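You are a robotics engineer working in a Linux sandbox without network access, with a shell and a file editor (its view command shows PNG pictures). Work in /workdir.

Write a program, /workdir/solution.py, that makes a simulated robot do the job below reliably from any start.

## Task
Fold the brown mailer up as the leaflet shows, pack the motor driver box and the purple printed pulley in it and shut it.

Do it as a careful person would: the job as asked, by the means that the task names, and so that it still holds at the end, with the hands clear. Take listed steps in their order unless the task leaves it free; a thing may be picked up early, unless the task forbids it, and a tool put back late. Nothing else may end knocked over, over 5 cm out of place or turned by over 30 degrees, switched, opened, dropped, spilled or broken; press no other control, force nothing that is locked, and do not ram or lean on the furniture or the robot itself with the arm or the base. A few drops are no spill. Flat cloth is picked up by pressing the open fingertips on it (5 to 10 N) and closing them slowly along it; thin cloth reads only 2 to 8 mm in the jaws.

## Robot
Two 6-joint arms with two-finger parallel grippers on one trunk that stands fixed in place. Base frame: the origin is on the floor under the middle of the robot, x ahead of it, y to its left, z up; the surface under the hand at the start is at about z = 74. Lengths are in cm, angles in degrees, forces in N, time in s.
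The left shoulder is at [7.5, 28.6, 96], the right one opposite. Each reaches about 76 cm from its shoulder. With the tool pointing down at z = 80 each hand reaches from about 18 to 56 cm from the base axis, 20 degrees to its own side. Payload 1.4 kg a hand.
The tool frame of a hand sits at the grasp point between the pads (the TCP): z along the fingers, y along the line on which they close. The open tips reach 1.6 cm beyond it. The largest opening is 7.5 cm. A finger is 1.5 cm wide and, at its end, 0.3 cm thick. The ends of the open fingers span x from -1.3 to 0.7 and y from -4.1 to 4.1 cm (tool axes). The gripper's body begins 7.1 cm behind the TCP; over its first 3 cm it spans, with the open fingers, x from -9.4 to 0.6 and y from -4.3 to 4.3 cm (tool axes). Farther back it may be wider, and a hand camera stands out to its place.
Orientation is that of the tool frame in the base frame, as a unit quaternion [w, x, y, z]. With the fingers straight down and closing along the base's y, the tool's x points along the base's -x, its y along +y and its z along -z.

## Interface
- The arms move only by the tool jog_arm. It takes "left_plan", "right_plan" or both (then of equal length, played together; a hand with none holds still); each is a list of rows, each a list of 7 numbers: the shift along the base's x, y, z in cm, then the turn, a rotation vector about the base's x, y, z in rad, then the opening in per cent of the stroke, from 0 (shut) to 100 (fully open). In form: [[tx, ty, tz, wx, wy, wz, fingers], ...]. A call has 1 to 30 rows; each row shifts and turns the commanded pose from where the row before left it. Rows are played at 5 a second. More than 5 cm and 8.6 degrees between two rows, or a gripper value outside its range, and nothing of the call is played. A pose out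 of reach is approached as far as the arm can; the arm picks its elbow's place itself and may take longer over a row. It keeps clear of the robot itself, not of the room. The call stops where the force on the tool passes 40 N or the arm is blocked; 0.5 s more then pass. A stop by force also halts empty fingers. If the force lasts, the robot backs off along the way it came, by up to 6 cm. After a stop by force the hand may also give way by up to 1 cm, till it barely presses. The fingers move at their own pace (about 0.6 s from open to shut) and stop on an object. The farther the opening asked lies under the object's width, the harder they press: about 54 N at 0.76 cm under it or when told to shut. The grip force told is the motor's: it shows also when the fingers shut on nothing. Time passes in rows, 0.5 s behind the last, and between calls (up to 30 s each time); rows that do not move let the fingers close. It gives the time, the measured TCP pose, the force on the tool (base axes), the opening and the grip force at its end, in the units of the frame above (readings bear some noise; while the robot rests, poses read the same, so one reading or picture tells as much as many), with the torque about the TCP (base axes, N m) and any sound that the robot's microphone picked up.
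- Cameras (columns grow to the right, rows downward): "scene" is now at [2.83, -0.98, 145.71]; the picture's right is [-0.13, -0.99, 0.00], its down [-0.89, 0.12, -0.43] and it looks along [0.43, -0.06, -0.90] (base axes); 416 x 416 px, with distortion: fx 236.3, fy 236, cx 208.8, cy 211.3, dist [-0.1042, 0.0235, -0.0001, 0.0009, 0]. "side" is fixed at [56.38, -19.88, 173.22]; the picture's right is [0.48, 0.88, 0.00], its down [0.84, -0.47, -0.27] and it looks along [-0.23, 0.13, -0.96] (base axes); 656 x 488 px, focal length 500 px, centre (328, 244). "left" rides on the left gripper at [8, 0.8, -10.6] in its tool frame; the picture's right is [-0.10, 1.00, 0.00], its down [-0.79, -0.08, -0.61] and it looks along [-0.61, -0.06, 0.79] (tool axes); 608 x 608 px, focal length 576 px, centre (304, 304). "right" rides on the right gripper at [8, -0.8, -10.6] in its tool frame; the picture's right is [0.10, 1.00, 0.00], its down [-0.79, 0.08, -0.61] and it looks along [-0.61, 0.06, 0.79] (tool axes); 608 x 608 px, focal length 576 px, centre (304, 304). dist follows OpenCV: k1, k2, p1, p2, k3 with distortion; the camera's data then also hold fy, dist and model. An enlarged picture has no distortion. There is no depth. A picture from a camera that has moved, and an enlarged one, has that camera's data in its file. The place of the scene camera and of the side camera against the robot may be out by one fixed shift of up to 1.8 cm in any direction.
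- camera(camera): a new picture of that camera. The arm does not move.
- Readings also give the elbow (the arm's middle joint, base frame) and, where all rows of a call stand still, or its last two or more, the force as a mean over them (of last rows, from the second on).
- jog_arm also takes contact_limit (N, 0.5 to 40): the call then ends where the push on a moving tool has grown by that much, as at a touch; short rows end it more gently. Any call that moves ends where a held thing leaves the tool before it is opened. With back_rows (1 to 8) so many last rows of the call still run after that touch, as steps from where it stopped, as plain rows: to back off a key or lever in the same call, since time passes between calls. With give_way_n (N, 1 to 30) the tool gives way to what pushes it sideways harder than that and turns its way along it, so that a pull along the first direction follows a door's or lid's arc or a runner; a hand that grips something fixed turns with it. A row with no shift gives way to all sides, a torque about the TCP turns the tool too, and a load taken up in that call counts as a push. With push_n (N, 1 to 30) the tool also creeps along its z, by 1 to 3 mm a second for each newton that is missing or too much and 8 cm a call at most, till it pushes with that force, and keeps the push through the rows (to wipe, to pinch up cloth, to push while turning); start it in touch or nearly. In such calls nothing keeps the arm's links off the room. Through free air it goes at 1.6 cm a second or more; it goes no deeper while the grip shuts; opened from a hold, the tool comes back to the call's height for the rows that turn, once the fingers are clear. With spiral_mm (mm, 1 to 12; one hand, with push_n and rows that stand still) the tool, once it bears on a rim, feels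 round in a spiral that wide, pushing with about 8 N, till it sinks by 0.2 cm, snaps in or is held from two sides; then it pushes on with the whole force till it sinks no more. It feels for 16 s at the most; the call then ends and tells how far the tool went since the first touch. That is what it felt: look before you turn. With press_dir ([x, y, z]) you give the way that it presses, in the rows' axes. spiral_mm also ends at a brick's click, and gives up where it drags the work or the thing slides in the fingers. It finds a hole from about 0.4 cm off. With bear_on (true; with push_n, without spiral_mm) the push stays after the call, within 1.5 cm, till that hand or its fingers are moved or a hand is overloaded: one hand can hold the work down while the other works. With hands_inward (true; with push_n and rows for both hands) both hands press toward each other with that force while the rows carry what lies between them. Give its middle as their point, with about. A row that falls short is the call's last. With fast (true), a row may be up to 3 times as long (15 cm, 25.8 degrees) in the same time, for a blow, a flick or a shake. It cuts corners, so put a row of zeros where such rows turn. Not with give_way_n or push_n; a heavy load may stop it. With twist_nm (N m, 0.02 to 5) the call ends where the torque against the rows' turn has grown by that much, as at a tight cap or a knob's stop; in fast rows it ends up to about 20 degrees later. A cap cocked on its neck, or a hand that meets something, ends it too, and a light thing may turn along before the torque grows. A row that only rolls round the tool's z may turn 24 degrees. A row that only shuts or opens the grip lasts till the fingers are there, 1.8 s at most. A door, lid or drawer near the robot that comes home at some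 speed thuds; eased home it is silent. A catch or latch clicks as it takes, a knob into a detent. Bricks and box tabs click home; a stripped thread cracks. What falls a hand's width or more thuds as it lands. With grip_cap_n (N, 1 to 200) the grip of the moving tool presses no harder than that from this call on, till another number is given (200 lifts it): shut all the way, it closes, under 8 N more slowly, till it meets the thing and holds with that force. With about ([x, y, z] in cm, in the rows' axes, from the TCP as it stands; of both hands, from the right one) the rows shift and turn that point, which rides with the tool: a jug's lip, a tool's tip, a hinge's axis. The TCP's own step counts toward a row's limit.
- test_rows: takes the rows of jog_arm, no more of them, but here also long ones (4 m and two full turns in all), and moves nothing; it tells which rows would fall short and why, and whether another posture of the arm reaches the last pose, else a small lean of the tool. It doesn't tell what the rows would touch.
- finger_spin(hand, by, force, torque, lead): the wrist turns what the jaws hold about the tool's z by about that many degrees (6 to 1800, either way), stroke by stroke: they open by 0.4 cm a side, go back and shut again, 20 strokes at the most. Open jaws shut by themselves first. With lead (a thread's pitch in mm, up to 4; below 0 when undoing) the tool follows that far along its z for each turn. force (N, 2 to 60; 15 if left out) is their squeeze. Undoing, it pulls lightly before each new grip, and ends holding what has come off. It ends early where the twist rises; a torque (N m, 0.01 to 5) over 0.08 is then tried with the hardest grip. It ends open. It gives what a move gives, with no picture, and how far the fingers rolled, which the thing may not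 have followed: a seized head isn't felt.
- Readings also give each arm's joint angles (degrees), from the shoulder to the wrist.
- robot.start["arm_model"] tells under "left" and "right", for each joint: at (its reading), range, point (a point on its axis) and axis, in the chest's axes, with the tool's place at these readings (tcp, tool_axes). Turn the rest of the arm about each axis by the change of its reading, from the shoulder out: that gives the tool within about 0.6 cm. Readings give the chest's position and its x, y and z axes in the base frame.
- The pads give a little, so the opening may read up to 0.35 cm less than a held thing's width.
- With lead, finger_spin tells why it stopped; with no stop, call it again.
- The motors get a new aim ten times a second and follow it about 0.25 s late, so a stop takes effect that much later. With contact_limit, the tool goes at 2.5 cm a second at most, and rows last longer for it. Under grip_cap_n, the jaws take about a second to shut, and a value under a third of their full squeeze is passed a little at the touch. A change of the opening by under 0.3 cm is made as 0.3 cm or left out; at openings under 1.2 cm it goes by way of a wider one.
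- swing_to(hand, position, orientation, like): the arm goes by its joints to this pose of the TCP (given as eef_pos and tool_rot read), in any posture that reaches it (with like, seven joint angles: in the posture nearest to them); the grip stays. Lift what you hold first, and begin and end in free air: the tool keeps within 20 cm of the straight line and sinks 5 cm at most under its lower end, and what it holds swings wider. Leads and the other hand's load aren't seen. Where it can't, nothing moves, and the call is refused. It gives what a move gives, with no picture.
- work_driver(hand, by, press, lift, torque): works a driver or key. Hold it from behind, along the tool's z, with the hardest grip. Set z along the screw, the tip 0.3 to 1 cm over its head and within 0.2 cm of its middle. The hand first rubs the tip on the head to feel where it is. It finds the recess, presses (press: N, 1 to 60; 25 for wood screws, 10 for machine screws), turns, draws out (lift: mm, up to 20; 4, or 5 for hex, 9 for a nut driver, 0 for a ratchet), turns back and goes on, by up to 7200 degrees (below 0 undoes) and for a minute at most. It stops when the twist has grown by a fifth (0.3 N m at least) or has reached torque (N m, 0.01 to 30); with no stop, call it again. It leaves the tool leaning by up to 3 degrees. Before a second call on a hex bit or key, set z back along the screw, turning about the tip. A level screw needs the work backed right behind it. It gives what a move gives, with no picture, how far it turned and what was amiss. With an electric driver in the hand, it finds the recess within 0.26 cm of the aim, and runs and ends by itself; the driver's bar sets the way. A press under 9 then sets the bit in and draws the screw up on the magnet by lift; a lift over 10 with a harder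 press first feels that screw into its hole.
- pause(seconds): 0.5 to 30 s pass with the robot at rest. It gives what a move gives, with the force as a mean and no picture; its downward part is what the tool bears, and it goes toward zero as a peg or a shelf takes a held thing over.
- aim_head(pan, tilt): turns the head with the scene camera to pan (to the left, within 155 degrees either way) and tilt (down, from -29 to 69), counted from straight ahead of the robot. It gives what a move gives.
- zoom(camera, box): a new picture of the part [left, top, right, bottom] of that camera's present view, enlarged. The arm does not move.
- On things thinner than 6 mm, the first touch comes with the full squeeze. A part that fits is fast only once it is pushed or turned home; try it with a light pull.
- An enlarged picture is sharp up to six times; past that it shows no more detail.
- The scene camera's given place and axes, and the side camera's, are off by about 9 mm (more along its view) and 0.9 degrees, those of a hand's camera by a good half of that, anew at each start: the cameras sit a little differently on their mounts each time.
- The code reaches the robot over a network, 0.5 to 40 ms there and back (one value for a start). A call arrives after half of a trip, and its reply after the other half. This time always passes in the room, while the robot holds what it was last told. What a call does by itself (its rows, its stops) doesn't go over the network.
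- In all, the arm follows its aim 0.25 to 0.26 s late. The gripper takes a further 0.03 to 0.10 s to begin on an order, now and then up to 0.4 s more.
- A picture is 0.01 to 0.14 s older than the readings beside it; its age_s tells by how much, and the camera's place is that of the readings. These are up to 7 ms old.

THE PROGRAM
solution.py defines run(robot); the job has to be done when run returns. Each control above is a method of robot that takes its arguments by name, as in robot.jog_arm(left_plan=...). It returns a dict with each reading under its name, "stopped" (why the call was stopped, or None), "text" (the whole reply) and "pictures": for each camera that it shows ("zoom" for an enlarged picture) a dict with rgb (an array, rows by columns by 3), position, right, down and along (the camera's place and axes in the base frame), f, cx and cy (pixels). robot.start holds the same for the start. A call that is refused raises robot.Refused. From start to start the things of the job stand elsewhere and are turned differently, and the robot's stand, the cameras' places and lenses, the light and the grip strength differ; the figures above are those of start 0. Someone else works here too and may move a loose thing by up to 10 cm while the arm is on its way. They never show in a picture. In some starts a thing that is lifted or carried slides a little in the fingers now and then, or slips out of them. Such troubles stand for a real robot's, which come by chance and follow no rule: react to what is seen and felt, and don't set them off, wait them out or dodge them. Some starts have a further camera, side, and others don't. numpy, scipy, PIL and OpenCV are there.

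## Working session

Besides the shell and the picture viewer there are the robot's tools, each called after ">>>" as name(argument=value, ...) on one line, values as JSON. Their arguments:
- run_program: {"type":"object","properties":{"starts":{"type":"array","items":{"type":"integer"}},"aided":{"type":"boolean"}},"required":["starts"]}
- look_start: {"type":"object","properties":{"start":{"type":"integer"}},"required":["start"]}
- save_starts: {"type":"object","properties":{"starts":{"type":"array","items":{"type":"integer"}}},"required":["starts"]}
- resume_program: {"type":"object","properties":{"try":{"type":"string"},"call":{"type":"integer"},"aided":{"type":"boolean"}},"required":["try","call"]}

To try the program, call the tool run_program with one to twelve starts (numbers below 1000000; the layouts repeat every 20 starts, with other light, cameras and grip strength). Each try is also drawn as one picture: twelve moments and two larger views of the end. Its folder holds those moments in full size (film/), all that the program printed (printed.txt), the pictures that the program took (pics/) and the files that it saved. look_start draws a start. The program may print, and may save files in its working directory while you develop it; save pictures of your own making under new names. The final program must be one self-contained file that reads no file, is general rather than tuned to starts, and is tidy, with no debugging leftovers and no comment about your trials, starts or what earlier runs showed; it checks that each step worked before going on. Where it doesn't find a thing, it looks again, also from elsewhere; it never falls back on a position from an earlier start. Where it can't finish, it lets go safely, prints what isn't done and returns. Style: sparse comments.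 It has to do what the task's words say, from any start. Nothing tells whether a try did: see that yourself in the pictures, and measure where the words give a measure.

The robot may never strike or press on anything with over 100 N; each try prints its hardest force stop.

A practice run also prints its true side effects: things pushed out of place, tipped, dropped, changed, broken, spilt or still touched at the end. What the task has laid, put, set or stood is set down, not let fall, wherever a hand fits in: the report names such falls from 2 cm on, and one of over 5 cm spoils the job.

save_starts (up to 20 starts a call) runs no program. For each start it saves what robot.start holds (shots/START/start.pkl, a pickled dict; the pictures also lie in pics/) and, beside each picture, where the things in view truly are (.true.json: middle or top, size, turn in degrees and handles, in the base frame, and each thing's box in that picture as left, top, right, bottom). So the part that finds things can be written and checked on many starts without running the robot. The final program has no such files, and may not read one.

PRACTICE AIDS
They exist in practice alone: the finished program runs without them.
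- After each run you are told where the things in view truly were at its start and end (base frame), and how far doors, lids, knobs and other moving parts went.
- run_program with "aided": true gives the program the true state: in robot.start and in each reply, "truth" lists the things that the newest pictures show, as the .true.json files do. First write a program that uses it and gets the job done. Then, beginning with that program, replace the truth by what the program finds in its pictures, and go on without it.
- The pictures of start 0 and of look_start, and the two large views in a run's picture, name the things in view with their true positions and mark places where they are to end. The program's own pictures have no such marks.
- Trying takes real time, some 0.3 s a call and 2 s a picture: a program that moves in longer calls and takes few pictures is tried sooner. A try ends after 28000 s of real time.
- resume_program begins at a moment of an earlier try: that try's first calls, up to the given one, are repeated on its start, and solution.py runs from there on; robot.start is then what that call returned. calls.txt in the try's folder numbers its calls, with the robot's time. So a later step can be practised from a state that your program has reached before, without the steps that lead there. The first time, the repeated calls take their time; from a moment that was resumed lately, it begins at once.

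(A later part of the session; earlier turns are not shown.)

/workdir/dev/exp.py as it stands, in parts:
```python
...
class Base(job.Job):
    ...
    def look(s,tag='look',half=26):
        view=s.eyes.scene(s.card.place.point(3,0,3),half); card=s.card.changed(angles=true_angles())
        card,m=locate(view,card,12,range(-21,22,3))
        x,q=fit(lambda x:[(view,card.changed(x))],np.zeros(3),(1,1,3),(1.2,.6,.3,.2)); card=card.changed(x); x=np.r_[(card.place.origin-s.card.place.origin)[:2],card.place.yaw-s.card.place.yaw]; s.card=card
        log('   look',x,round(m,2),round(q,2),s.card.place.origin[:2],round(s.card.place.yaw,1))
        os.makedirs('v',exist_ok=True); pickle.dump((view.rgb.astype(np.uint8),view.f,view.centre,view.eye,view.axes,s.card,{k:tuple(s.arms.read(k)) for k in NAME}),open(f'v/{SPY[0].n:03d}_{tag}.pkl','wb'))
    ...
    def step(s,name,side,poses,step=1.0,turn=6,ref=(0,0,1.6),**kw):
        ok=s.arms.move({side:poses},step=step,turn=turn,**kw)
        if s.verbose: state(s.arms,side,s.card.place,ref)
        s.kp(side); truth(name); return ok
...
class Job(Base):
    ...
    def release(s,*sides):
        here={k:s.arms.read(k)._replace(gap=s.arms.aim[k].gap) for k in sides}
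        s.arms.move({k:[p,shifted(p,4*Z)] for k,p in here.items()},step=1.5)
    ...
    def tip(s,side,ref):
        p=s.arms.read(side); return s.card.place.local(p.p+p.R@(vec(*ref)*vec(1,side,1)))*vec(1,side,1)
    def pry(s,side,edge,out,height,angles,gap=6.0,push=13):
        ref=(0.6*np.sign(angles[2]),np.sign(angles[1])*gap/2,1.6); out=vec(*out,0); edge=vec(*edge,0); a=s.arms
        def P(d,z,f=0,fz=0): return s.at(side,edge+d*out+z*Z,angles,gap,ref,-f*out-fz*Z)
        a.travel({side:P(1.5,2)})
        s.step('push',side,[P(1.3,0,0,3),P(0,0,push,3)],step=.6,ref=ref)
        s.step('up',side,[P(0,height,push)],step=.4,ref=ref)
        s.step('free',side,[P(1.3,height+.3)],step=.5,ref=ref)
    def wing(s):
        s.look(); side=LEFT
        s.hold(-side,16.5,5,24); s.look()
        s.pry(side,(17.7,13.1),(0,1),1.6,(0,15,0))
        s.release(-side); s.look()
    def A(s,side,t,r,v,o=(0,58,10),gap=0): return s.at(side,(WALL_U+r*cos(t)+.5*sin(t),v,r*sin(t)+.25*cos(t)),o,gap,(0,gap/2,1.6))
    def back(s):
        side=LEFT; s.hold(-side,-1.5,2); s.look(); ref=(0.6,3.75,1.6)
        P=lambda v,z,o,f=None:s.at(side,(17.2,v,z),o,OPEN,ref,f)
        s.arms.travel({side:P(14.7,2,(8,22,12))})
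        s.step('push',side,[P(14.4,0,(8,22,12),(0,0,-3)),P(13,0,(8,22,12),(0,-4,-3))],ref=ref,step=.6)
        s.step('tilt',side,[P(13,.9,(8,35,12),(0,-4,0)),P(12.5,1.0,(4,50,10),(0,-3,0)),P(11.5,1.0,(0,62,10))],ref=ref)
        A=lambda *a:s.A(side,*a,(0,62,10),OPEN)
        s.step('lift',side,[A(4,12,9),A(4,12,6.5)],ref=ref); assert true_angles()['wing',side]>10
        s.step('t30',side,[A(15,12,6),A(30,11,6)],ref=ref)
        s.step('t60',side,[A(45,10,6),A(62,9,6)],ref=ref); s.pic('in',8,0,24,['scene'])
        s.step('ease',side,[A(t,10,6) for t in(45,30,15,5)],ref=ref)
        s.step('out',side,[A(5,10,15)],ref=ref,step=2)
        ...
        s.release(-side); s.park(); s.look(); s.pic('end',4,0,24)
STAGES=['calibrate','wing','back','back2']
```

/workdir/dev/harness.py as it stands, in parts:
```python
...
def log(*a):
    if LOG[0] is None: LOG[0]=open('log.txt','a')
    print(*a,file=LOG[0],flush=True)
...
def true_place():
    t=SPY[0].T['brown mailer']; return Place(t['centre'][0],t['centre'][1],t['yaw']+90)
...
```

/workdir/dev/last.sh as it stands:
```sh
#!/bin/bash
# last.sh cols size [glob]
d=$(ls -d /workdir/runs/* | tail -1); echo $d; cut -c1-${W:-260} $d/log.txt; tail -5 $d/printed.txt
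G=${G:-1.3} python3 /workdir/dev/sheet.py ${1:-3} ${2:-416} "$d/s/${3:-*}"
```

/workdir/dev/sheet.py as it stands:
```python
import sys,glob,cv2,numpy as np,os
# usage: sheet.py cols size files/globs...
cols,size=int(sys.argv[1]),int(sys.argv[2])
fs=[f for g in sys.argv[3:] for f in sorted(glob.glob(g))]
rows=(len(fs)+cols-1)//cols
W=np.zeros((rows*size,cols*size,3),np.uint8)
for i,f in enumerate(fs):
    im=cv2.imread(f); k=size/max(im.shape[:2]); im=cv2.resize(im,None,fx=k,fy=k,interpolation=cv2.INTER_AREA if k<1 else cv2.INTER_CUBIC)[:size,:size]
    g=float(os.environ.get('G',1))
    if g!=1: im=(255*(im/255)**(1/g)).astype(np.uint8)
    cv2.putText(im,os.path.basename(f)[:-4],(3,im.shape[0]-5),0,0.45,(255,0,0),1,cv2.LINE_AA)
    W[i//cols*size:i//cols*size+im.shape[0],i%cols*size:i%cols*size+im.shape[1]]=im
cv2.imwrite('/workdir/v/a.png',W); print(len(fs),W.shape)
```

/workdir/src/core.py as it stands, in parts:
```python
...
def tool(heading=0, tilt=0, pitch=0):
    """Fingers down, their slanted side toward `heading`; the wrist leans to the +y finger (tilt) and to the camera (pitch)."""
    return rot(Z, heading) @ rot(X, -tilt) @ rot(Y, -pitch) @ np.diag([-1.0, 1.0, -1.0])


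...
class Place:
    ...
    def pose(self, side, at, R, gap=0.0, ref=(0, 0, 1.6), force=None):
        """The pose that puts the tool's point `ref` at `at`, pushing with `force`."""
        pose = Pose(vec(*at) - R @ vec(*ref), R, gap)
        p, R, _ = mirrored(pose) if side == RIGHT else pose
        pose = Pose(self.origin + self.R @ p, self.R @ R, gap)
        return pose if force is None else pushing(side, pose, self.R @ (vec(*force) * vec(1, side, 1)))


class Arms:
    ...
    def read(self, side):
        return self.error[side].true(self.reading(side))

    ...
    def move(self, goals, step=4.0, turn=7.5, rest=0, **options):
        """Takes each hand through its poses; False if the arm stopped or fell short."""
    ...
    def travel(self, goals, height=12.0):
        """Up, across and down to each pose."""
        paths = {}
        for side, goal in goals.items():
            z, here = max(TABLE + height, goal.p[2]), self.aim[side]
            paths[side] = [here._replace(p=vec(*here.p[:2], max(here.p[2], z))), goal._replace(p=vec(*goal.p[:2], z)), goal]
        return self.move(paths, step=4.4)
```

>>> resume_program(try="runs/022_start8", call=53, aided=true)

```text
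start 8: the program ran to its end; ended at 90 s after 18 calls; force stops 0; side effects: post box is still touched; picture: runs/028_start8/film.png
truly, at the start (base frame, cm): brown mailer middle [32.0, 5.8, 74.1], turned -90.0 degrees; motor driver box middle [43.2, 34.7, 74.9], turned -47.0 degrees; brown mailer inside top [32.4, 5.8, 74.3], turned -90.0 degrees; purple printed pulley middle [44.1, -18.9, 74.8], turned 173.0 degrees; brown mailer right front ear middle [23.7, -5.5, 74.1], turned to -0.0 degrees (shut 90.0, open 0.0); brown mailer right outer wall middle [31.9, -6.5, 74.1], turned to -0.0 degrees (shut 90.0, open 0.0); brown mailer right wall top middle [31.9, -9.8, 74.1], turned to 0.0 degrees (shut 90.0, open 0.0); brown mailer right inner wall middle [31.9, -13.0, 74.1], turned to 0.0 degrees (shut 90.0, open 0.0); brown mailer front wall middle [23.7, 5.9, 74.1], turned to 0.0 degrees (shut 90.0, open 0.0); brown mailer right back ear middle [40.1, -5.6, 74.1], turned to 0.0 degrees (shut 90.0, open 0.0); brown mailer back wall middle [40.4, 5.7, 74.1], turned to -0.0 degrees (shut 90.0, open 0.0); brown mailer right lid wing middle [48.5, -4.7, 74.1], turned to 0.0 degrees (shut 90.0, open 0.0); brown mailer left front ear middle [23.9, 17.2, 74.1], turned to -0.0 degrees (shut 90.0, open 0.0); brown mailer left outer wall middle [32.1, 18.1, 74.1], turned to -0.0 degrees (shut 90.0, open 0.0); brown mailer lid middle [48.6, 5.7, 74.1], turned to -0.0 degrees (shut 90.0, open 0.0); brown mailer left back ear middle [40.3, 17.1, 74.1], turned to 0.0 degrees (shut 90.0, open 0.0)
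truly, at the end (base frame, cm): brown mailer middle [32.0, 5.8, 74.1], turned -91.0 degrees; motor driver box middle [43.2, 34.7, 74.9], turned -47.0 degrees; brown mailer inside top [32.4, 5.8, 74.3], turned -91.0 degrees; purple printed pulley middle [44.1, -18.9, 74.8], turned 173.0 degrees; brown mailer left lid wing middle [48.7, 16.0, 74.3], turned to 3.0 degrees (shut 90.0, open 0.0); brown mailer front wall middle [23.7, 5.8, 74.2], turned to 0.0 degrees (shut 90.0, open 0.0); brown mailer lid middle [48.6, 5.6, 74.1], turned to -0.0 degrees (shut 90.0, open 0.0); brown mailer right outer wall middle [31.9, -6.5, 74.2], turned to 0.0 degrees (shut 90.0, open 0.0); brown mailer back wall middle [40.4, 5.7, 74.2], turned to 0.0 degrees (shut 90.0, open 0.0); brown mailer left back ear middle [40.3, 17.1, 74.2], turned to 0.0 degrees (shut 90.0, open 0.0); brown mailer tuck flap middle [56.4, 5.5, 74.2], turned to 0.1 degrees (shut 90.0, open 0.0); brown mailer right front ear middle [23.7, -5.5, 74.2], turned to 0.0 degrees (shut 90.0, open 0.0); brown mailer right back ear middle [40.1, -5.7, 74.2], turned to 0.0 degrees (shut 90.0, open 0.0); brown mailer right wall top middle [31.9, -9.8, 74.2], turned to -0.0 degrees (shut 90.0, open 0.0); brown mailer left outer wall middle [32.1, 18.1, 74.2], turned to 0.0 degrees (shut 90.0, open 0.0); brown mailer left front ear middle [23.9, 17.2, 74.2], turned to 0.0 degrees (shut 90.0, open 0.0)
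truly, parts that move: brown mailer right front ear turns from 90 (shut) to 0 (open) degrees: -0 at the start, -0 to -0 on the way, 0 at the end; brown mailer right outer wall turns from 90 (shut) to 0 (open) degrees: -0 at the start, -0 to -0 on the way, 0 at the end; brown mailer right wall top turns from 90 (shut) to 0 (open) degrees: 0 at the start, 0 to 0 on the way, -0 at the end; brown mailer right inner wall turns from 90 (shut) to 0 (open) degrees: 0 at the start, 0 to 0 on the way, 0 at the end; brown mailer front wall turns from 90 (shut) to 0 (open) degrees: 0 at the start, 0 to 0 on the way, 0 at the end; brown mailer right back ear turns from 90 (shut) to 0 (open) degrees: 0 at the start, 0 to 0 on the way, 0 at the end; brown mailer back wall turns from 90 (shut) to 0 (open) degrees: -0 at the start, -0 to -0 on the way, 0 at the end; brown mailer right lid wing turns from 90 (shut) to 0 (open) degrees: 0 at the start, 0 to 0.1 on the way, 0.1 at the end
```

```bash
cd /workdir; dev/last.sh 3 330
```

```text
/workdir/runs/028_start8
nearest checkpoint 0.09999999999999432
resumed after calibrate 53
   look [-0.04 -0.01 -0.02] 0.96 0.99 [34.29  7.7 ] 0.1
   look [-0.   -0.    0.01] 0.89 0.93 [34.29  7.7 ] 0.1
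      l tip[17.33 12.26 -0.01] e[ 0.77  5.78 -0.51] r[ 9. -1.  2.] F[ 9. 11.  3.] w6.09 room29
 59 push       M[32.0, 5.8, 74.2] 0 t0 
      l tip[17.38 12.15  1.26] e[ 0.47  5.94 -1.99] r[11. -0.  2.] F[ 3. 10. -1.] w6.09 room27
 60 up         M[32.0, 5.8, 74.2] 0 t0 Lliwi=15
      l tip[17.52 14.05  1.73] e[-0.17 -0.33 -0.16] r[-0.  0. -0.] F[ 6. -2. -0.] w5.98 room27
 61 free       M[32.0, 5.8, 74.2] 0 t0 
   look [-0.01 -0.02  0.06] 0.89 0.9 [34.28  7.68] 0.2
 64 =wing      M[32.0, 5.8, 74.2] 0 t0 
CK wing call 64 clock 76 real 29
   look [ 0.01  0.01 -0.  ] 0.71 0.86 [34.29  7.69] 0.2
      l tip[16.45 12.63 -0.06] e[0.31 1.27 0.58] r[ 2. -1.  1.] F[-0.  4.  5.] w7.48 room60
 69 push       M[32.0, 5.8, 74.1] 0 t0 
      l tip[17.19 11.26  1.1 ] e[-0.04 -0.25  0.1 ] r[ 0. -0. -0.] F[ 5.  2. -2.] w7.48 room26
 70 tilt       M[32.0, 5.8, 74.1] -1 t0 Lliwi=3
      l tip[16.54  6.25  0.75] e[-0.23 -0.14 -0.29] r[-0.  1. -0.] F[2. 1. 1.] w7.48 room28
 71 lift       M[32.0, 5.8, 74.1] -1 t0 Lliwi=3
Traceback (most recent call last):
  File "/workdir/dev/harness.py", line 75, in drive
    getattr(job,st)() if isinstance(st,str) else getattr(job,st[0])(*st[1:])
    ~~~~~~~~~~~~~~~^^
  File "/workdir/dev/exp.py", line 70, in back
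    s.step('lift',side,[A(4,12,9),A(4,12,6.5)],ref=ref); assert true_angles()['wing',side]>10
                                                                ^^^^^^^^^^^^^^^^^^^^^^^^^^^^^
AssertionError

 71 error      M[32.0, 5.8, 74.1] -1 t0 Lliwi=3Traceback (most recent call last):
  File "/workdir/dev/sheet.py", line 13, in <module>
    cv2.imwrite('/workdir/v/a.png',W); print(len(fs),W.shape)
    ~~~~~~~~~~~^^^^^^^^^^^^^^^^^^^^^^
cv2.error: OpenCV(4.12.0) /io/opencv/modules/imgcodecs/src/loadsave.cpp:1146: error: (-215:Assertion failed) !_img.empty() in function 'imwrite'
```

```bash
cd /workdir; python3 - <<'E'
s=open('dev/exp.py').read()
a=s.index("        s.step('up',side,[P(0,height,push)]"); b=s.index("    def wing(s)")
s=s[:a]+'''        z0=s.tip(side,ref)[2]; z=1.4
        for _ in range(6):
            s.step('up',side,[P(0,z,push)],step=.4,ref=ref); h=s.tip(side,ref)[2]-z0
            if h>height-.2: break
            z+=np.clip(.6*(height-h),.3,.8)
        s.step('free',side,[P(1.3,h)],step=.8,ref=ref)
    def dragtest(s):
        s.look(); side=RIGHT; d=-1
        for pitch,N,gap in ((0,4,7.5),(0,10,7.5),(20,6,7.5),(-10,6,7.5),(0,6,0),(0,6,7.5)):
            R=tool(-90,0,pitch); ref=(0.6*np.sign(pitch),0,1.6); p=s.card.place
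            s.arms.move({side:[p.pose(side,(2,0,3),R,gap,ref)]},step=4)
            s.arms.move({side:[p.pose(side,(2,0,THICK),R,gap,ref,f) for f in((0,0,0),(0,0,-N))]},step=1); c0=true_place().origin; h0=s.arms.read(side).p
            s.arms.move({side:[p.pose(side,(2,d*7,THICK),R,gap,ref,(0,0,-N))]},step=1.5); d=-d
            log('drag',pitch,N,gap,true_place().origin-c0,s.arms.read(side).p-h0,s.arms.now['right_force'])
            s.release(side); s.look()
'''+s[b:]
s=s.replace("(0,1),1.6,(0,15,0))","(0,1),2.5,(0,15,0))")
a=s.index("        s.arms.travel({side:P(14.7,2,(8,22,12))})"); b=s.index("        A=lambda *a:s.A(side,*a,(0,62,10),OPEN)")
s=s[:a]+'''        o=(0,62,10); s.arms.travel({side:P(14.7,2,o)})
        s.step('push',side,[P(14.4,0.1,o,(0,0,-2)),P(11.5,.1,o,(0,-1,-1))],ref=ref,step=.8)
'''+s[b:]
s=s.replace("[A(4,12,9),A(4,12,6.5)]","[A(1,12,8.3)]").replace("[A(15,12,6),A(30,11,6)]","[A(15,12,8),A(30,12,7)]")
s=s.replace("STAGES=['calibrate','wing','back','back2']","STAGES=['calibrate','dragtest','wing','back','back2']")
open('dev/exp.py','w').write(s)
E
```

```text
(no output)
```

>>> resume_program(try="runs/022_start8", call=53, aided=true)

```text
start 8: the program ran to its end; ended at 124 s after 51 calls; force stops 0; side effects: post box is still touched; post box left dust is still touched; picture: runs/029_start8/film.png
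truly, at the start (base frame, cm): brown mailer middle [32.0, 5.8, 74.1], turned -90.0 degrees; motor driver box middle [43.2, 34.7, 74.9], turned -47.0 degrees; brown mailer inside top [32.4, 5.8, 74.3], turned -90.0 degrees; purple printed pulley middle [44.1, -18.9, 74.8], turned 173.0 degrees; brown mailer right front ear middle [23.7, -5.5, 74.1], turned to -0.0 degrees (shut 90.0, open 0.0); brown mailer right outer wall middle [31.9, -6.5, 74.1], turned to -0.0 degrees (shut 90.0, open 0.0); brown mailer right wall top middle [31.9, -9.8, 74.1], turned to 0.0 degrees (shut 90.0, open 0.0); brown mailer right inner wall middle [31.9, -13.0, 74.1], turned to 0.0 degrees (shut 90.0, open 0.0); brown mailer front wall middle [23.7, 5.9, 74.1], turned to 0.0 degrees (shut 90.0, open 0.0); brown mailer right back ear middle [40.1, -5.6, 74.1], turned to 0.0 degrees (shut 90.0, open 0.0); brown mailer back wall middle [40.4, 5.7, 74.1], turned to -0.0 degrees (shut 90.0, open 0.0); brown mailer right lid wing middle [48.5, -4.7, 74.1], turned to 0.0 degrees (shut 90.0, open 0.0); brown mailer left front ear middle [23.9, 17.2, 74.1], turned to -0.0 degrees (shut 90.0, open 0.0); brown mailer left outer wall middle [32.1, 18.1, 74.1], turned to -0.0 degrees (shut 90.0, open 0.0); brown mailer lid middle [48.6, 5.7, 74.1], turned to -0.0 degrees (shut 90.0, open 0.0); brown mailer left back ear middle [40.3, 17.1, 74.1], turned to 0.0 degrees (shut 90.0, open 0.0)
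truly, at the end (base frame, cm): brown mailer middle [34.7, 2.9, 74.1], turned -89.0 degrees; motor driver box middle [43.2, 34.7, 74.9], turned -47.0 degrees; brown mailer inside top [35.1, 2.9, 74.3], turned -89.0 degrees; purple printed pulley middle [44.1, -18.9, 74.8], turned 173.0 degrees; brown mailer left lid wing middle [51.0, 13.6, 74.2], turned to 0.3 degrees (shut 90.0, open 0.0); brown mailer front wall middle [26.4, 2.7, 74.2], turned to 0.0 degrees (shut 90.0, open 0.0); brown mailer right outer wall middle [35.0, -9.4, 74.2], turned to 0.1 degrees (shut 90.0, open 0.0); brown mailer left back ear middle [42.6, 14.5, 74.2], turned to 0.1 degrees (shut 90.0, open 0.0); brown mailer back wall middle [43.1, 3.1, 74.2], turned to 0.0 degrees (shut 90.0, open 0.0); brown mailer right front ear middle [26.8, -8.7, 74.2], turned to 0.0 degrees (shut 90.0, open 0.0); brown mailer right back ear middle [43.2, -8.3, 74.2], turned to 0.1 degrees (shut 90.0, open 0.0); brown mailer right wall top middle [35.1, -12.7, 74.2], turned to 0.0 degrees (shut 90.0, open 0.0); brown mailer lid middle [51.2, 3.3, 74.2], turned to -0.0 degrees (shut 90.0, open 0.0); brown mailer tuck flap middle [59.0, 3.5, 74.2], turned to 0.2 degrees (shut 90.0, open 0.0); brown mailer left outer wall middle [34.4, 15.2, 74.2], turned to 0.0 degrees (shut 90.0, open 0.0); brown mailer left front ear middle [26.2, 14.0, 74.2], turned to 0.0 degrees (shut 90.0, open 0.0)
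truly, parts that move: brown mailer right front ear turns from 90 (shut) to 0 (open) degrees: -0 at the start, -0 to -0 on the way, 0 at the end; brown mailer right outer wall turns from 90 (shut) to 0 (open) degrees: -0 at the start, -0 to 0.1 on the way, 0.1 at the end; brown mailer right wall top turns from 90 (shut) to 0 (open) degrees: 0 at the start, 0 to 0 on the way, 0 at the end; brown mailer right inner wall turns from 90 (shut) to 0 (open) degrees: 0 at the start, 0 to 0 on the way, 0 at the end; brown mailer front wall turns from 90 (shut) to 0 (open) degrees: 0 at the start, 0 to 0 on the way, 0 at the end; brown mailer right back ear turns from 90 (shut) to 0 (open) degrees: 0 at the start, 0 to 0.1 on the way, 0.1 at the end; brown mailer back wall turns from 90 (shut) to 0 (open) degrees: -0 at the start, -0 to -0 on the way, 0 at the end; brown mailer right lid wing turns from 90 (shut) to 0 (open) degrees: 0 at the start, 0 to 0.1 on the way, 0.1 at the end
```

```bash
cd /workdir; dev/last.sh 3 330 | grep -v ' look '
```

```text
/workdir/runs/029_start8
nearest checkpoint 0.09999999999999432
resumed after calibrate 53
   !! 57 56.9 None ["right OOR: row 5 (row 5: the arm can't take that pose from this posture; short by 1.3 cm and 0.0 degrees)"]
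drag 0 4 7.5 [0.3 2.3 0. ] [0.48 4.48 0.12] [-0.9, -4.1, 4.5]
drag 0 10 7.5 [ 0.4 -1.   0. ] [ 0.44 -2.22  0.14] [0.9, 9.1, 11.3]
drag 20 6 7.5 [0.4 2.2 0. ] [ 0.43  4.05 -0.09] [-3.5, -8.3, 12.4]
   !! 70 72.3 None ["right OOR: row 3 (row 3: the arm can't take that pose from this posture; short by 0.4 cm and 3.0 degrees)"]
   !! 71 73.0 None ["right OOR: row 1 (row 1: the arm can't take that pose from this posture; short by 0.6 cm and 4.0 degrees)"]
drag -10 6 7.5 [ 0.1 -1.6  0. ] [ 0.47 -6.82 -1.78] [-3.8, -0.1, 8.1]
   !! 77 80.6 None ["right OOR: row 3 (row 3: the arm can't take that pose from this posture; short by 1.4 cm and 0.0 degrees)"]
drag 0 6 0 [-0.1  0.4  0. ] [0.09 1.05 0.06] [-0.7, -4.0, 6.9]
drag 0 6 7.5 [ 0.2 -1.2  0. ] [ 0.52 -2.72  0.12] [0.6, 6.2, 13.6]
 85 =dragtest  M[33.2, 7.6, 74.2] 0 t0 
CK dragtest call 85 clock 90 real 53
   !! 88 96.2 stopped in row 18 (right hand): the arm was blocked (hand on something outside); the commanded pose is now the measured one ['stops so far: 1', 'stopped in row 18 (right hand): the arm was blocked (hand on something outside); the commanded pose i
   !! 90 99.1 None ['stops so far: 1']
   !! 91 103.9 None ['stops so far: 1']
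      l tip[16.8  10.64  0.05] e[ 0.3   4.35 -0.3 ] r[ 8. -0.  2.] F[11.  6.  3.] w6.05 room25
 91 push       M[33.8, 4.7, 74.2] 4 t0 
   !! 92 105.9 None ['stops so far: 1']
      l tip[16.32  9.82  0.96] e[-0.47  3.87 -1.9 ] r[8. 2. 1.] F[ 1.  5. -4.] w6.05 room22
 92 up         M[33.9, 3.2, 74.2] 7 t0 Lliwi=10
   !! 93 106.9 None ['stops so far: 1']
      l tip[16.06  6.07  2.07] e[-0.78  0.4  -1.33] r[ 2.  2. -1.] F[-6.  2. -0.] w5.98 room22
 93 up         M[33.9, 3.0, 74.2] 7 t0 
   !! 94 107.6 None ['stops so far: 1']
      l tip[16.54  5.86  2.7 ] e[-0.34  0.21 -0.98] r[ 1.  1. -0.] F[ 0. -0. -1.] w5.98 room22
 94 up         M[33.9, 3.0, 74.2] 7 t0 
   !! 95 110.3 None ['stops so far: 1']
      l tip[17.56 13.95  2.58] e[-0.14 -0.44 -0.06] r[-0.  0. -0.] F[-7.  1. -1.] w5.98 room21
 95 free       M[33.9, 3.0, 74.2] 7 t0 
   !! 96 111.7 None ['stops so far: 1']
   !! 98 112.8 None ['stops so far: 1']
 98 =wing      M[33.9, 3.0, 74.2] 7 t0 
CK wing call 98 clock 113 real 34
   !! 99 114.9 None ['stops so far: 1']
   !! 100 117.5 None ['stops so far: 1']
   !! 102 120.3 None ['stops so far: 1']
   !! 103 122.6 None ['stops so far: 1']
      l tip[17.74 12.57  0.02] e[0.76 1.24 0.32] r[ 0. -1.  2.] F[-2.  5.  3.] w7.51 room29
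103 push       M[33.9, 3.1, 74.1] 7 t0 
   !! 104 124.0 None ['stops so far: 1']
      l tip[18.78 10.44  0.13] e[ 1.83  2.08 -0.29] r[ 3. -2.  4.] F[5. 7. 0.] w7.51 room34
104 lift       M[34.7, 2.9, 74.1] 1 t0 
Traceback (most recent call last):
  File "/workdir/dev/harness.py", line 75, in drive
    getattr(job,st)() if isinstance(st,str) else getattr(job,st[0])(*st[1:])
    ~~~~~~~~~~~~~~~^^
  File "/workdir/dev/exp.py", line 82, in back
    s.step('lift',side,[A(1,12,8.3)],ref=ref); assert true_angles()['wing',side]>10
                                                      ^^^^^^^^^^^^^^^^^^^^^^^^^^^^^
AssertionError

104 error      M[34.7, 2.9, 74.1] 1 t0 Traceback (most recent call last):
  File "/workdir/dev/sheet.py", line 13, in <module>
    cv2.imwrite('/workdir/v/a.png',W); print(len(fs),W.shape)
    ~~~~~~~~~~~^^^^^^^^^^^^^^^^^^^^^^
cv2.error: OpenCV(4.12.0) /io/opencv/modules/imgcodecs/src/loadsave.cpp:1146: error: (-215:Assertion failed) !_img.empty() in function 'imwrite'
```

```bash
cd /workdir; ls; wc -l src/*.py dev/*.py; cat src/core.py
```

```text
dev
pics
runs
shots
solution.py
src
start0
v
  106 src/card.py
  219 src/core.py
  131 src/eyes.py
   63 src/job.py
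  112 src/view.py
  141 dev/base.py
   22 dev/bench.py
   25 dev/cal1.py
   32 dev/cal2.py
   41 dev/cal3.py
   13 dev/draw.py
   98 dev/exp.py
   23 dev/exp_cal.py
   85 dev/harness.py
   42 dev/ortho.py
   13 dev/sheet.py
   27 dev/tips.py
 1193 total
import copy
from collections import namedtuple

import cv2
import numpy as np
from scipy.optimize import least_squares
from scipy.spatial.transform import Rotation

LEFT, RIGHT = 1, -1
NAME = {LEFT: "left", RIGHT: "right"}
X, Y, Z = np.eye(3)
MIRROR = np.diag([1.0, -1.0, 1.0])
OPEN = 7.5
TABLE = 74.0
STIFFNESS = np.array([80.0, 75, 80, 15, 11, 11])

Pose = namedtuple("Pose", "p R gap")


class Failed(Exception):
    pass


def vec(*a):
    return np.array(a, float)


def rot(axis, degrees):
    return cv2.Rodrigues(axis * np.radians(degrees))[0]


def turn_between(a, b):
    return Rotation.from_matrix(b @ a.T).as_rotvec()


def cos(degrees):
    return np.cos(np.radians(degrees))


def sin(degrees):
    return np.sin(np.radians(degrees))


def tool(heading=0, tilt=0, pitch=0):
    """Fingers down, their slanted side toward `heading`; the wrist leans to the +y finger (tilt) and to the camera (pitch)."""
    return rot(Z, heading) @ rot(X, -tilt) @ rot(Y, -pitch) @ np.diag([-1.0, 1.0, -1.0])


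def blend(a, b, t):
    R = Rotation.from_rotvec(turn_between(a.R, b.R) * t).as_matrix() @ a.R
    return Pose(a.p + (b.p - a.p) * t, R, a.gap + (b.gap - a.gap) * t)


def shifted(pose, by):
    return pose._replace(p=pose.p + by)


def mirrored(pose):
    return Pose(MIRROR @ pose.p, MIRROR @ pose.R @ MIRROR, pose.gap)


def joints(side, pose):
    """The joint angles that reach a pose (as the right arm's), and how far it lies beyond the arm's length."""
    p, R, _ = mirrored(pose) if side == LEFT else pose
    w = p - R @ vec(4.42, 0, 16.63) - vec(6, -30, 96)
    q1 = np.degrees(np.arctan2(w[1], w[0]))
    R1 = rot(Z, q1)
    z = R1.T @ R[:, 2]
    b = np.degrees(np.arctan2(z[0], z[2])) % 360
    q5 = 90 - np.degrees(np.arcsin(z[1]))
    w = R1.T @ w - vec(2 + 7.4 * sin(b), 0, 7.4 * cos(b))
    upper, fore = 26.4, np.hypot(24.5, 6)
    c = (w @ w - upper ** 2 - fore ** 2) / (2 * upper * fore)
    e = np.arccos(np.clip(c, -1, 1))
    q2 = np.degrees(np.arctan2(w[0], w[2]) - np.arctan2(fore * np.sin(e), upper + fore * np.cos(e)))
    q3 = np.degrees(e + np.arctan2(6, 24.5))
    M = (R1 @ rot(Y, b) @ rot(X, q5 - 90)).T @ R
    return vec(q1, q2, q3, b - q2 - q3, q5, np.degrees(np.arctan2(M[1, 0], M[0, 0]))), max(abs(c) - 1, 0)


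def joint_room(side, pose):
    """Degrees left to the nearest joint limit at this pose; negative where it is out of reach."""
    q, beyond = joints(side, pose)
    return min((q - vec(-148, -88, 14, -88, 2, -118)).min(), (vec(173, 118, 175, 88, 178, 118) - q).min()) - 100 * beyond


def chain(q):
    """The right arm at these angles: the tool's pose, and each joint's place and axis."""
    R, p, places, axes = np.eye(3), vec(6, -30, 96), [], []
    for angle, axis, link in zip(q - vec(0, 0, 0, 0, 90, 0), (Z, Y, Y, Y, X, Z),
                                 ((2, 0, 0), (0, 0, 26.4), (-6, 0, 24.5), (0, 0, 7.4), (0, 0, 0), (4.42, 0, 16.63))):
        places.append(p)
        axes.append(R @ axis)
        R = R @ rot(axis, angle)
        p = p + R @ vec(*link)
    return Pose(p, R, 0.0), np.array(places), np.array(axes)


def weight_torques(q):
    hand, at, axes = chain(q)
    masses = vec(0, 1.3, 1.0, 0.45, 0.4, 0.7)
    centres = np.array([at[0], *(at[1:4] + at[2:5]) / 2, at[4] + hand.R @ vec(0, 0, 4), at[4] + hand.R @ vec(3, 0, 9)])
    return vec(*(np.cross(centres[j:] - at[j], -0.0981 * masses[j:, None] * Z).sum(0) @ axes[j] for j in range(6)))


def pushing(side, pose, force):
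    """The aim at which the soft joints make the fingertips, standing at `pose`, push with this force."""
    hand, at, axes = chain(q := joints(side, pose)[0])
    force = MIRROR @ force if side == LEFT else force
    torques = np.einsum("ij,ij->i", np.cross(hand.p + 1.6 * hand.R[:, 2] - at, force), axes) / 100
    bent = chain(q + np.degrees(torques / STIFFNESS))[0]
    if side == LEFT:
        hand, bent = mirrored(hand), mirrored(bent)
    return Pose(pose.p + bent.p - hand.p, bent.R @ hand.R.T @ pose.R, pose.gap)


class ArmError:
    """How a hand's true pose differs from its reading: the joints' offsets, their sag, and the world frame's own error."""

    def __init__(self, side, offsets=np.zeros(6), sag=np.zeros(6), frame=np.zeros(4)):
        self.side, self.offsets, self.sag, self.frame = side, offsets, sag, frame

    def true(self, reading, q=None, torques=None):
        q = joints(self.side, reading)[0] if q is None else q
        torques = weight_torques(q) if torques is None else torques
        plain, bent = chain(q)[0], chain(q + self.offsets + self.sag * torques)[0]
        if self.side == LEFT:
            plain, bent = mirrored(plain), mirrored(bent)
        G = rot(Z, self.frame[3])
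        p = G @ (reading.p + bent.p - plain.p - 35 * X) + 35 * X + self.frame[:3]
        return Pose(p, G @ bent.R @ plain.R.T @ reading.R, reading.gap)

    def reading(self, pose):
        guess = pose
        for _ in range(3):
            got = self.true(guess)
            guess = Pose(guess.p + pose.p - got.p, pose.R @ got.R.T @ guess.R, pose.gap)
        return guess


class Place:
    """A frame on the table: u ahead, v to the left. Poses are written for the left hand and mirrored for the right."""

    def __init__(self, x, y, yaw):
        self.origin, self.yaw, self.R = vec(x, y, TABLE), yaw, rot(Z, yaw)

    def point(self, u, v, z=0.0):
        return self.origin + self.R @ vec(u, v, z)

    def local(self, p):
        return self.R.T @ (p - self.origin)

    def pose(self, side, at, R, gap=0.0, ref=(0, 0, 1.6), force=None):
        """The pose that puts the tool's point `ref` at `at`, pushing with `force`."""
        pose = Pose(vec(*at) - R @ vec(*ref), R, gap)
        p, R, _ = mirrored(pose) if side == RIGHT else pose
        pose = Pose(self.origin + self.R @ p, self.R @ R, gap)
        return pose if force is None else pushing(side, pose, self.R @ (vec(*force) * vec(1, side, 1)))


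class Arms:
    """Moves the hands in true poses; `sent` is the same aim as the motors count it."""

    def __init__(self, robot):
        self.robot, self.now = robot, robot.start
        self.sent = {side: self.reading(side) for side in NAME}
        self.set_errors({side: ArmError(side) for side in NAME})

    def set_errors(self, errors):
        self.error = errors
        self.aim = {side: errors[side].true(self.sent[side]) for side in NAME}

    def reading(self, side):
        w, x, y, z = self.now[NAME[side] + "_tool_rot"]
        R = Rotation.from_quat([x, y, z, w]).as_matrix()
        return Pose(vec(*self.now[NAME[side] + "_eef_pos"]), R, self.now[NAME[side] + "_width"])

    def read(self, side):
        return self.error[side].true(self.reading(side))

    def lag(self, side):
        return self.read(side).p - self.aim[side].p

    def move(self, goals, step=4.0, turn=7.5, rest=0, **options):
        """Takes each hand through its poses; False if the arm stopped or fell short."""
        goals = {side: [g] if isinstance(g, Pose) else list(g) for side, g in goals.items()}
        paths = {side: [self.aim[side]] for side in goals}
        for k in range(max(map(len, goals.values()))):
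            legs = {side: (paths[side][-1], g[min(k, len(g) - 1)]) for side, g in goals.items()}
            need = max(max(np.linalg.norm(b.p - a.p) / step, np.degrees(np.linalg.norm(turn_between(a.R, b.R))) / turn)
                       for a, b in legs.values())
            n = max(1, int(np.ceil(need - 1e-6)))
            for side, (a, b) in legs.items():
                paths[side] += [blend(a, b, i / n) for i in range(1, n + 1)]
        paths = {side: path[1:] + [path[-1]] * rest for side, path in paths.items()}
        return all(self.play({side: path[i:i + 30] for side, path in paths.items()}, options)
                   for i in range(0, len(next(iter(paths.values()))), 30))

    def play(self, paths, options):
        sent = {side: [self.sent[side]] + [self.error[side].reading(p) for p in path] for side, path in paths.items()}
        plans = {NAME[side] + "_plan": [[*map(float, b.p - a.p), *map(float, turn_between(a.R, b.R)),
                                         float(np.clip(100 * b.gap / OPEN, 0, 100))] for a, b in zip(path, path[1:])]
                 for side, path in sent.items()}
        self.now = self.robot.jog_arm(**plans, **options)
        done = not self.now["stopped"] and "out of reach" not in self.now["text"]
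        for side, path in paths.items():
            self.aim[side], self.sent[side] = path[-1], sent[side][-1]
            if not done:
                self.sent[side] = self.reading(side)._replace(gap=path[-1].gap)
                self.aim[side] = self.error[side].true(self.sent[side])
        return done

    def travel(self, goals, height=12.0):
        """Up, across and down to each pose."""
        paths = {}
        for side, goal in goals.items():
            z, here = max(TABLE + height, goal.p[2]), self.aim[side]
            paths[side] = [here._replace(p=vec(*here.p[:2], max(here.p[2], z))), goal._replace(p=vec(*goal.p[:2], z)), goal]
        return self.move(paths, step=4.4)
```

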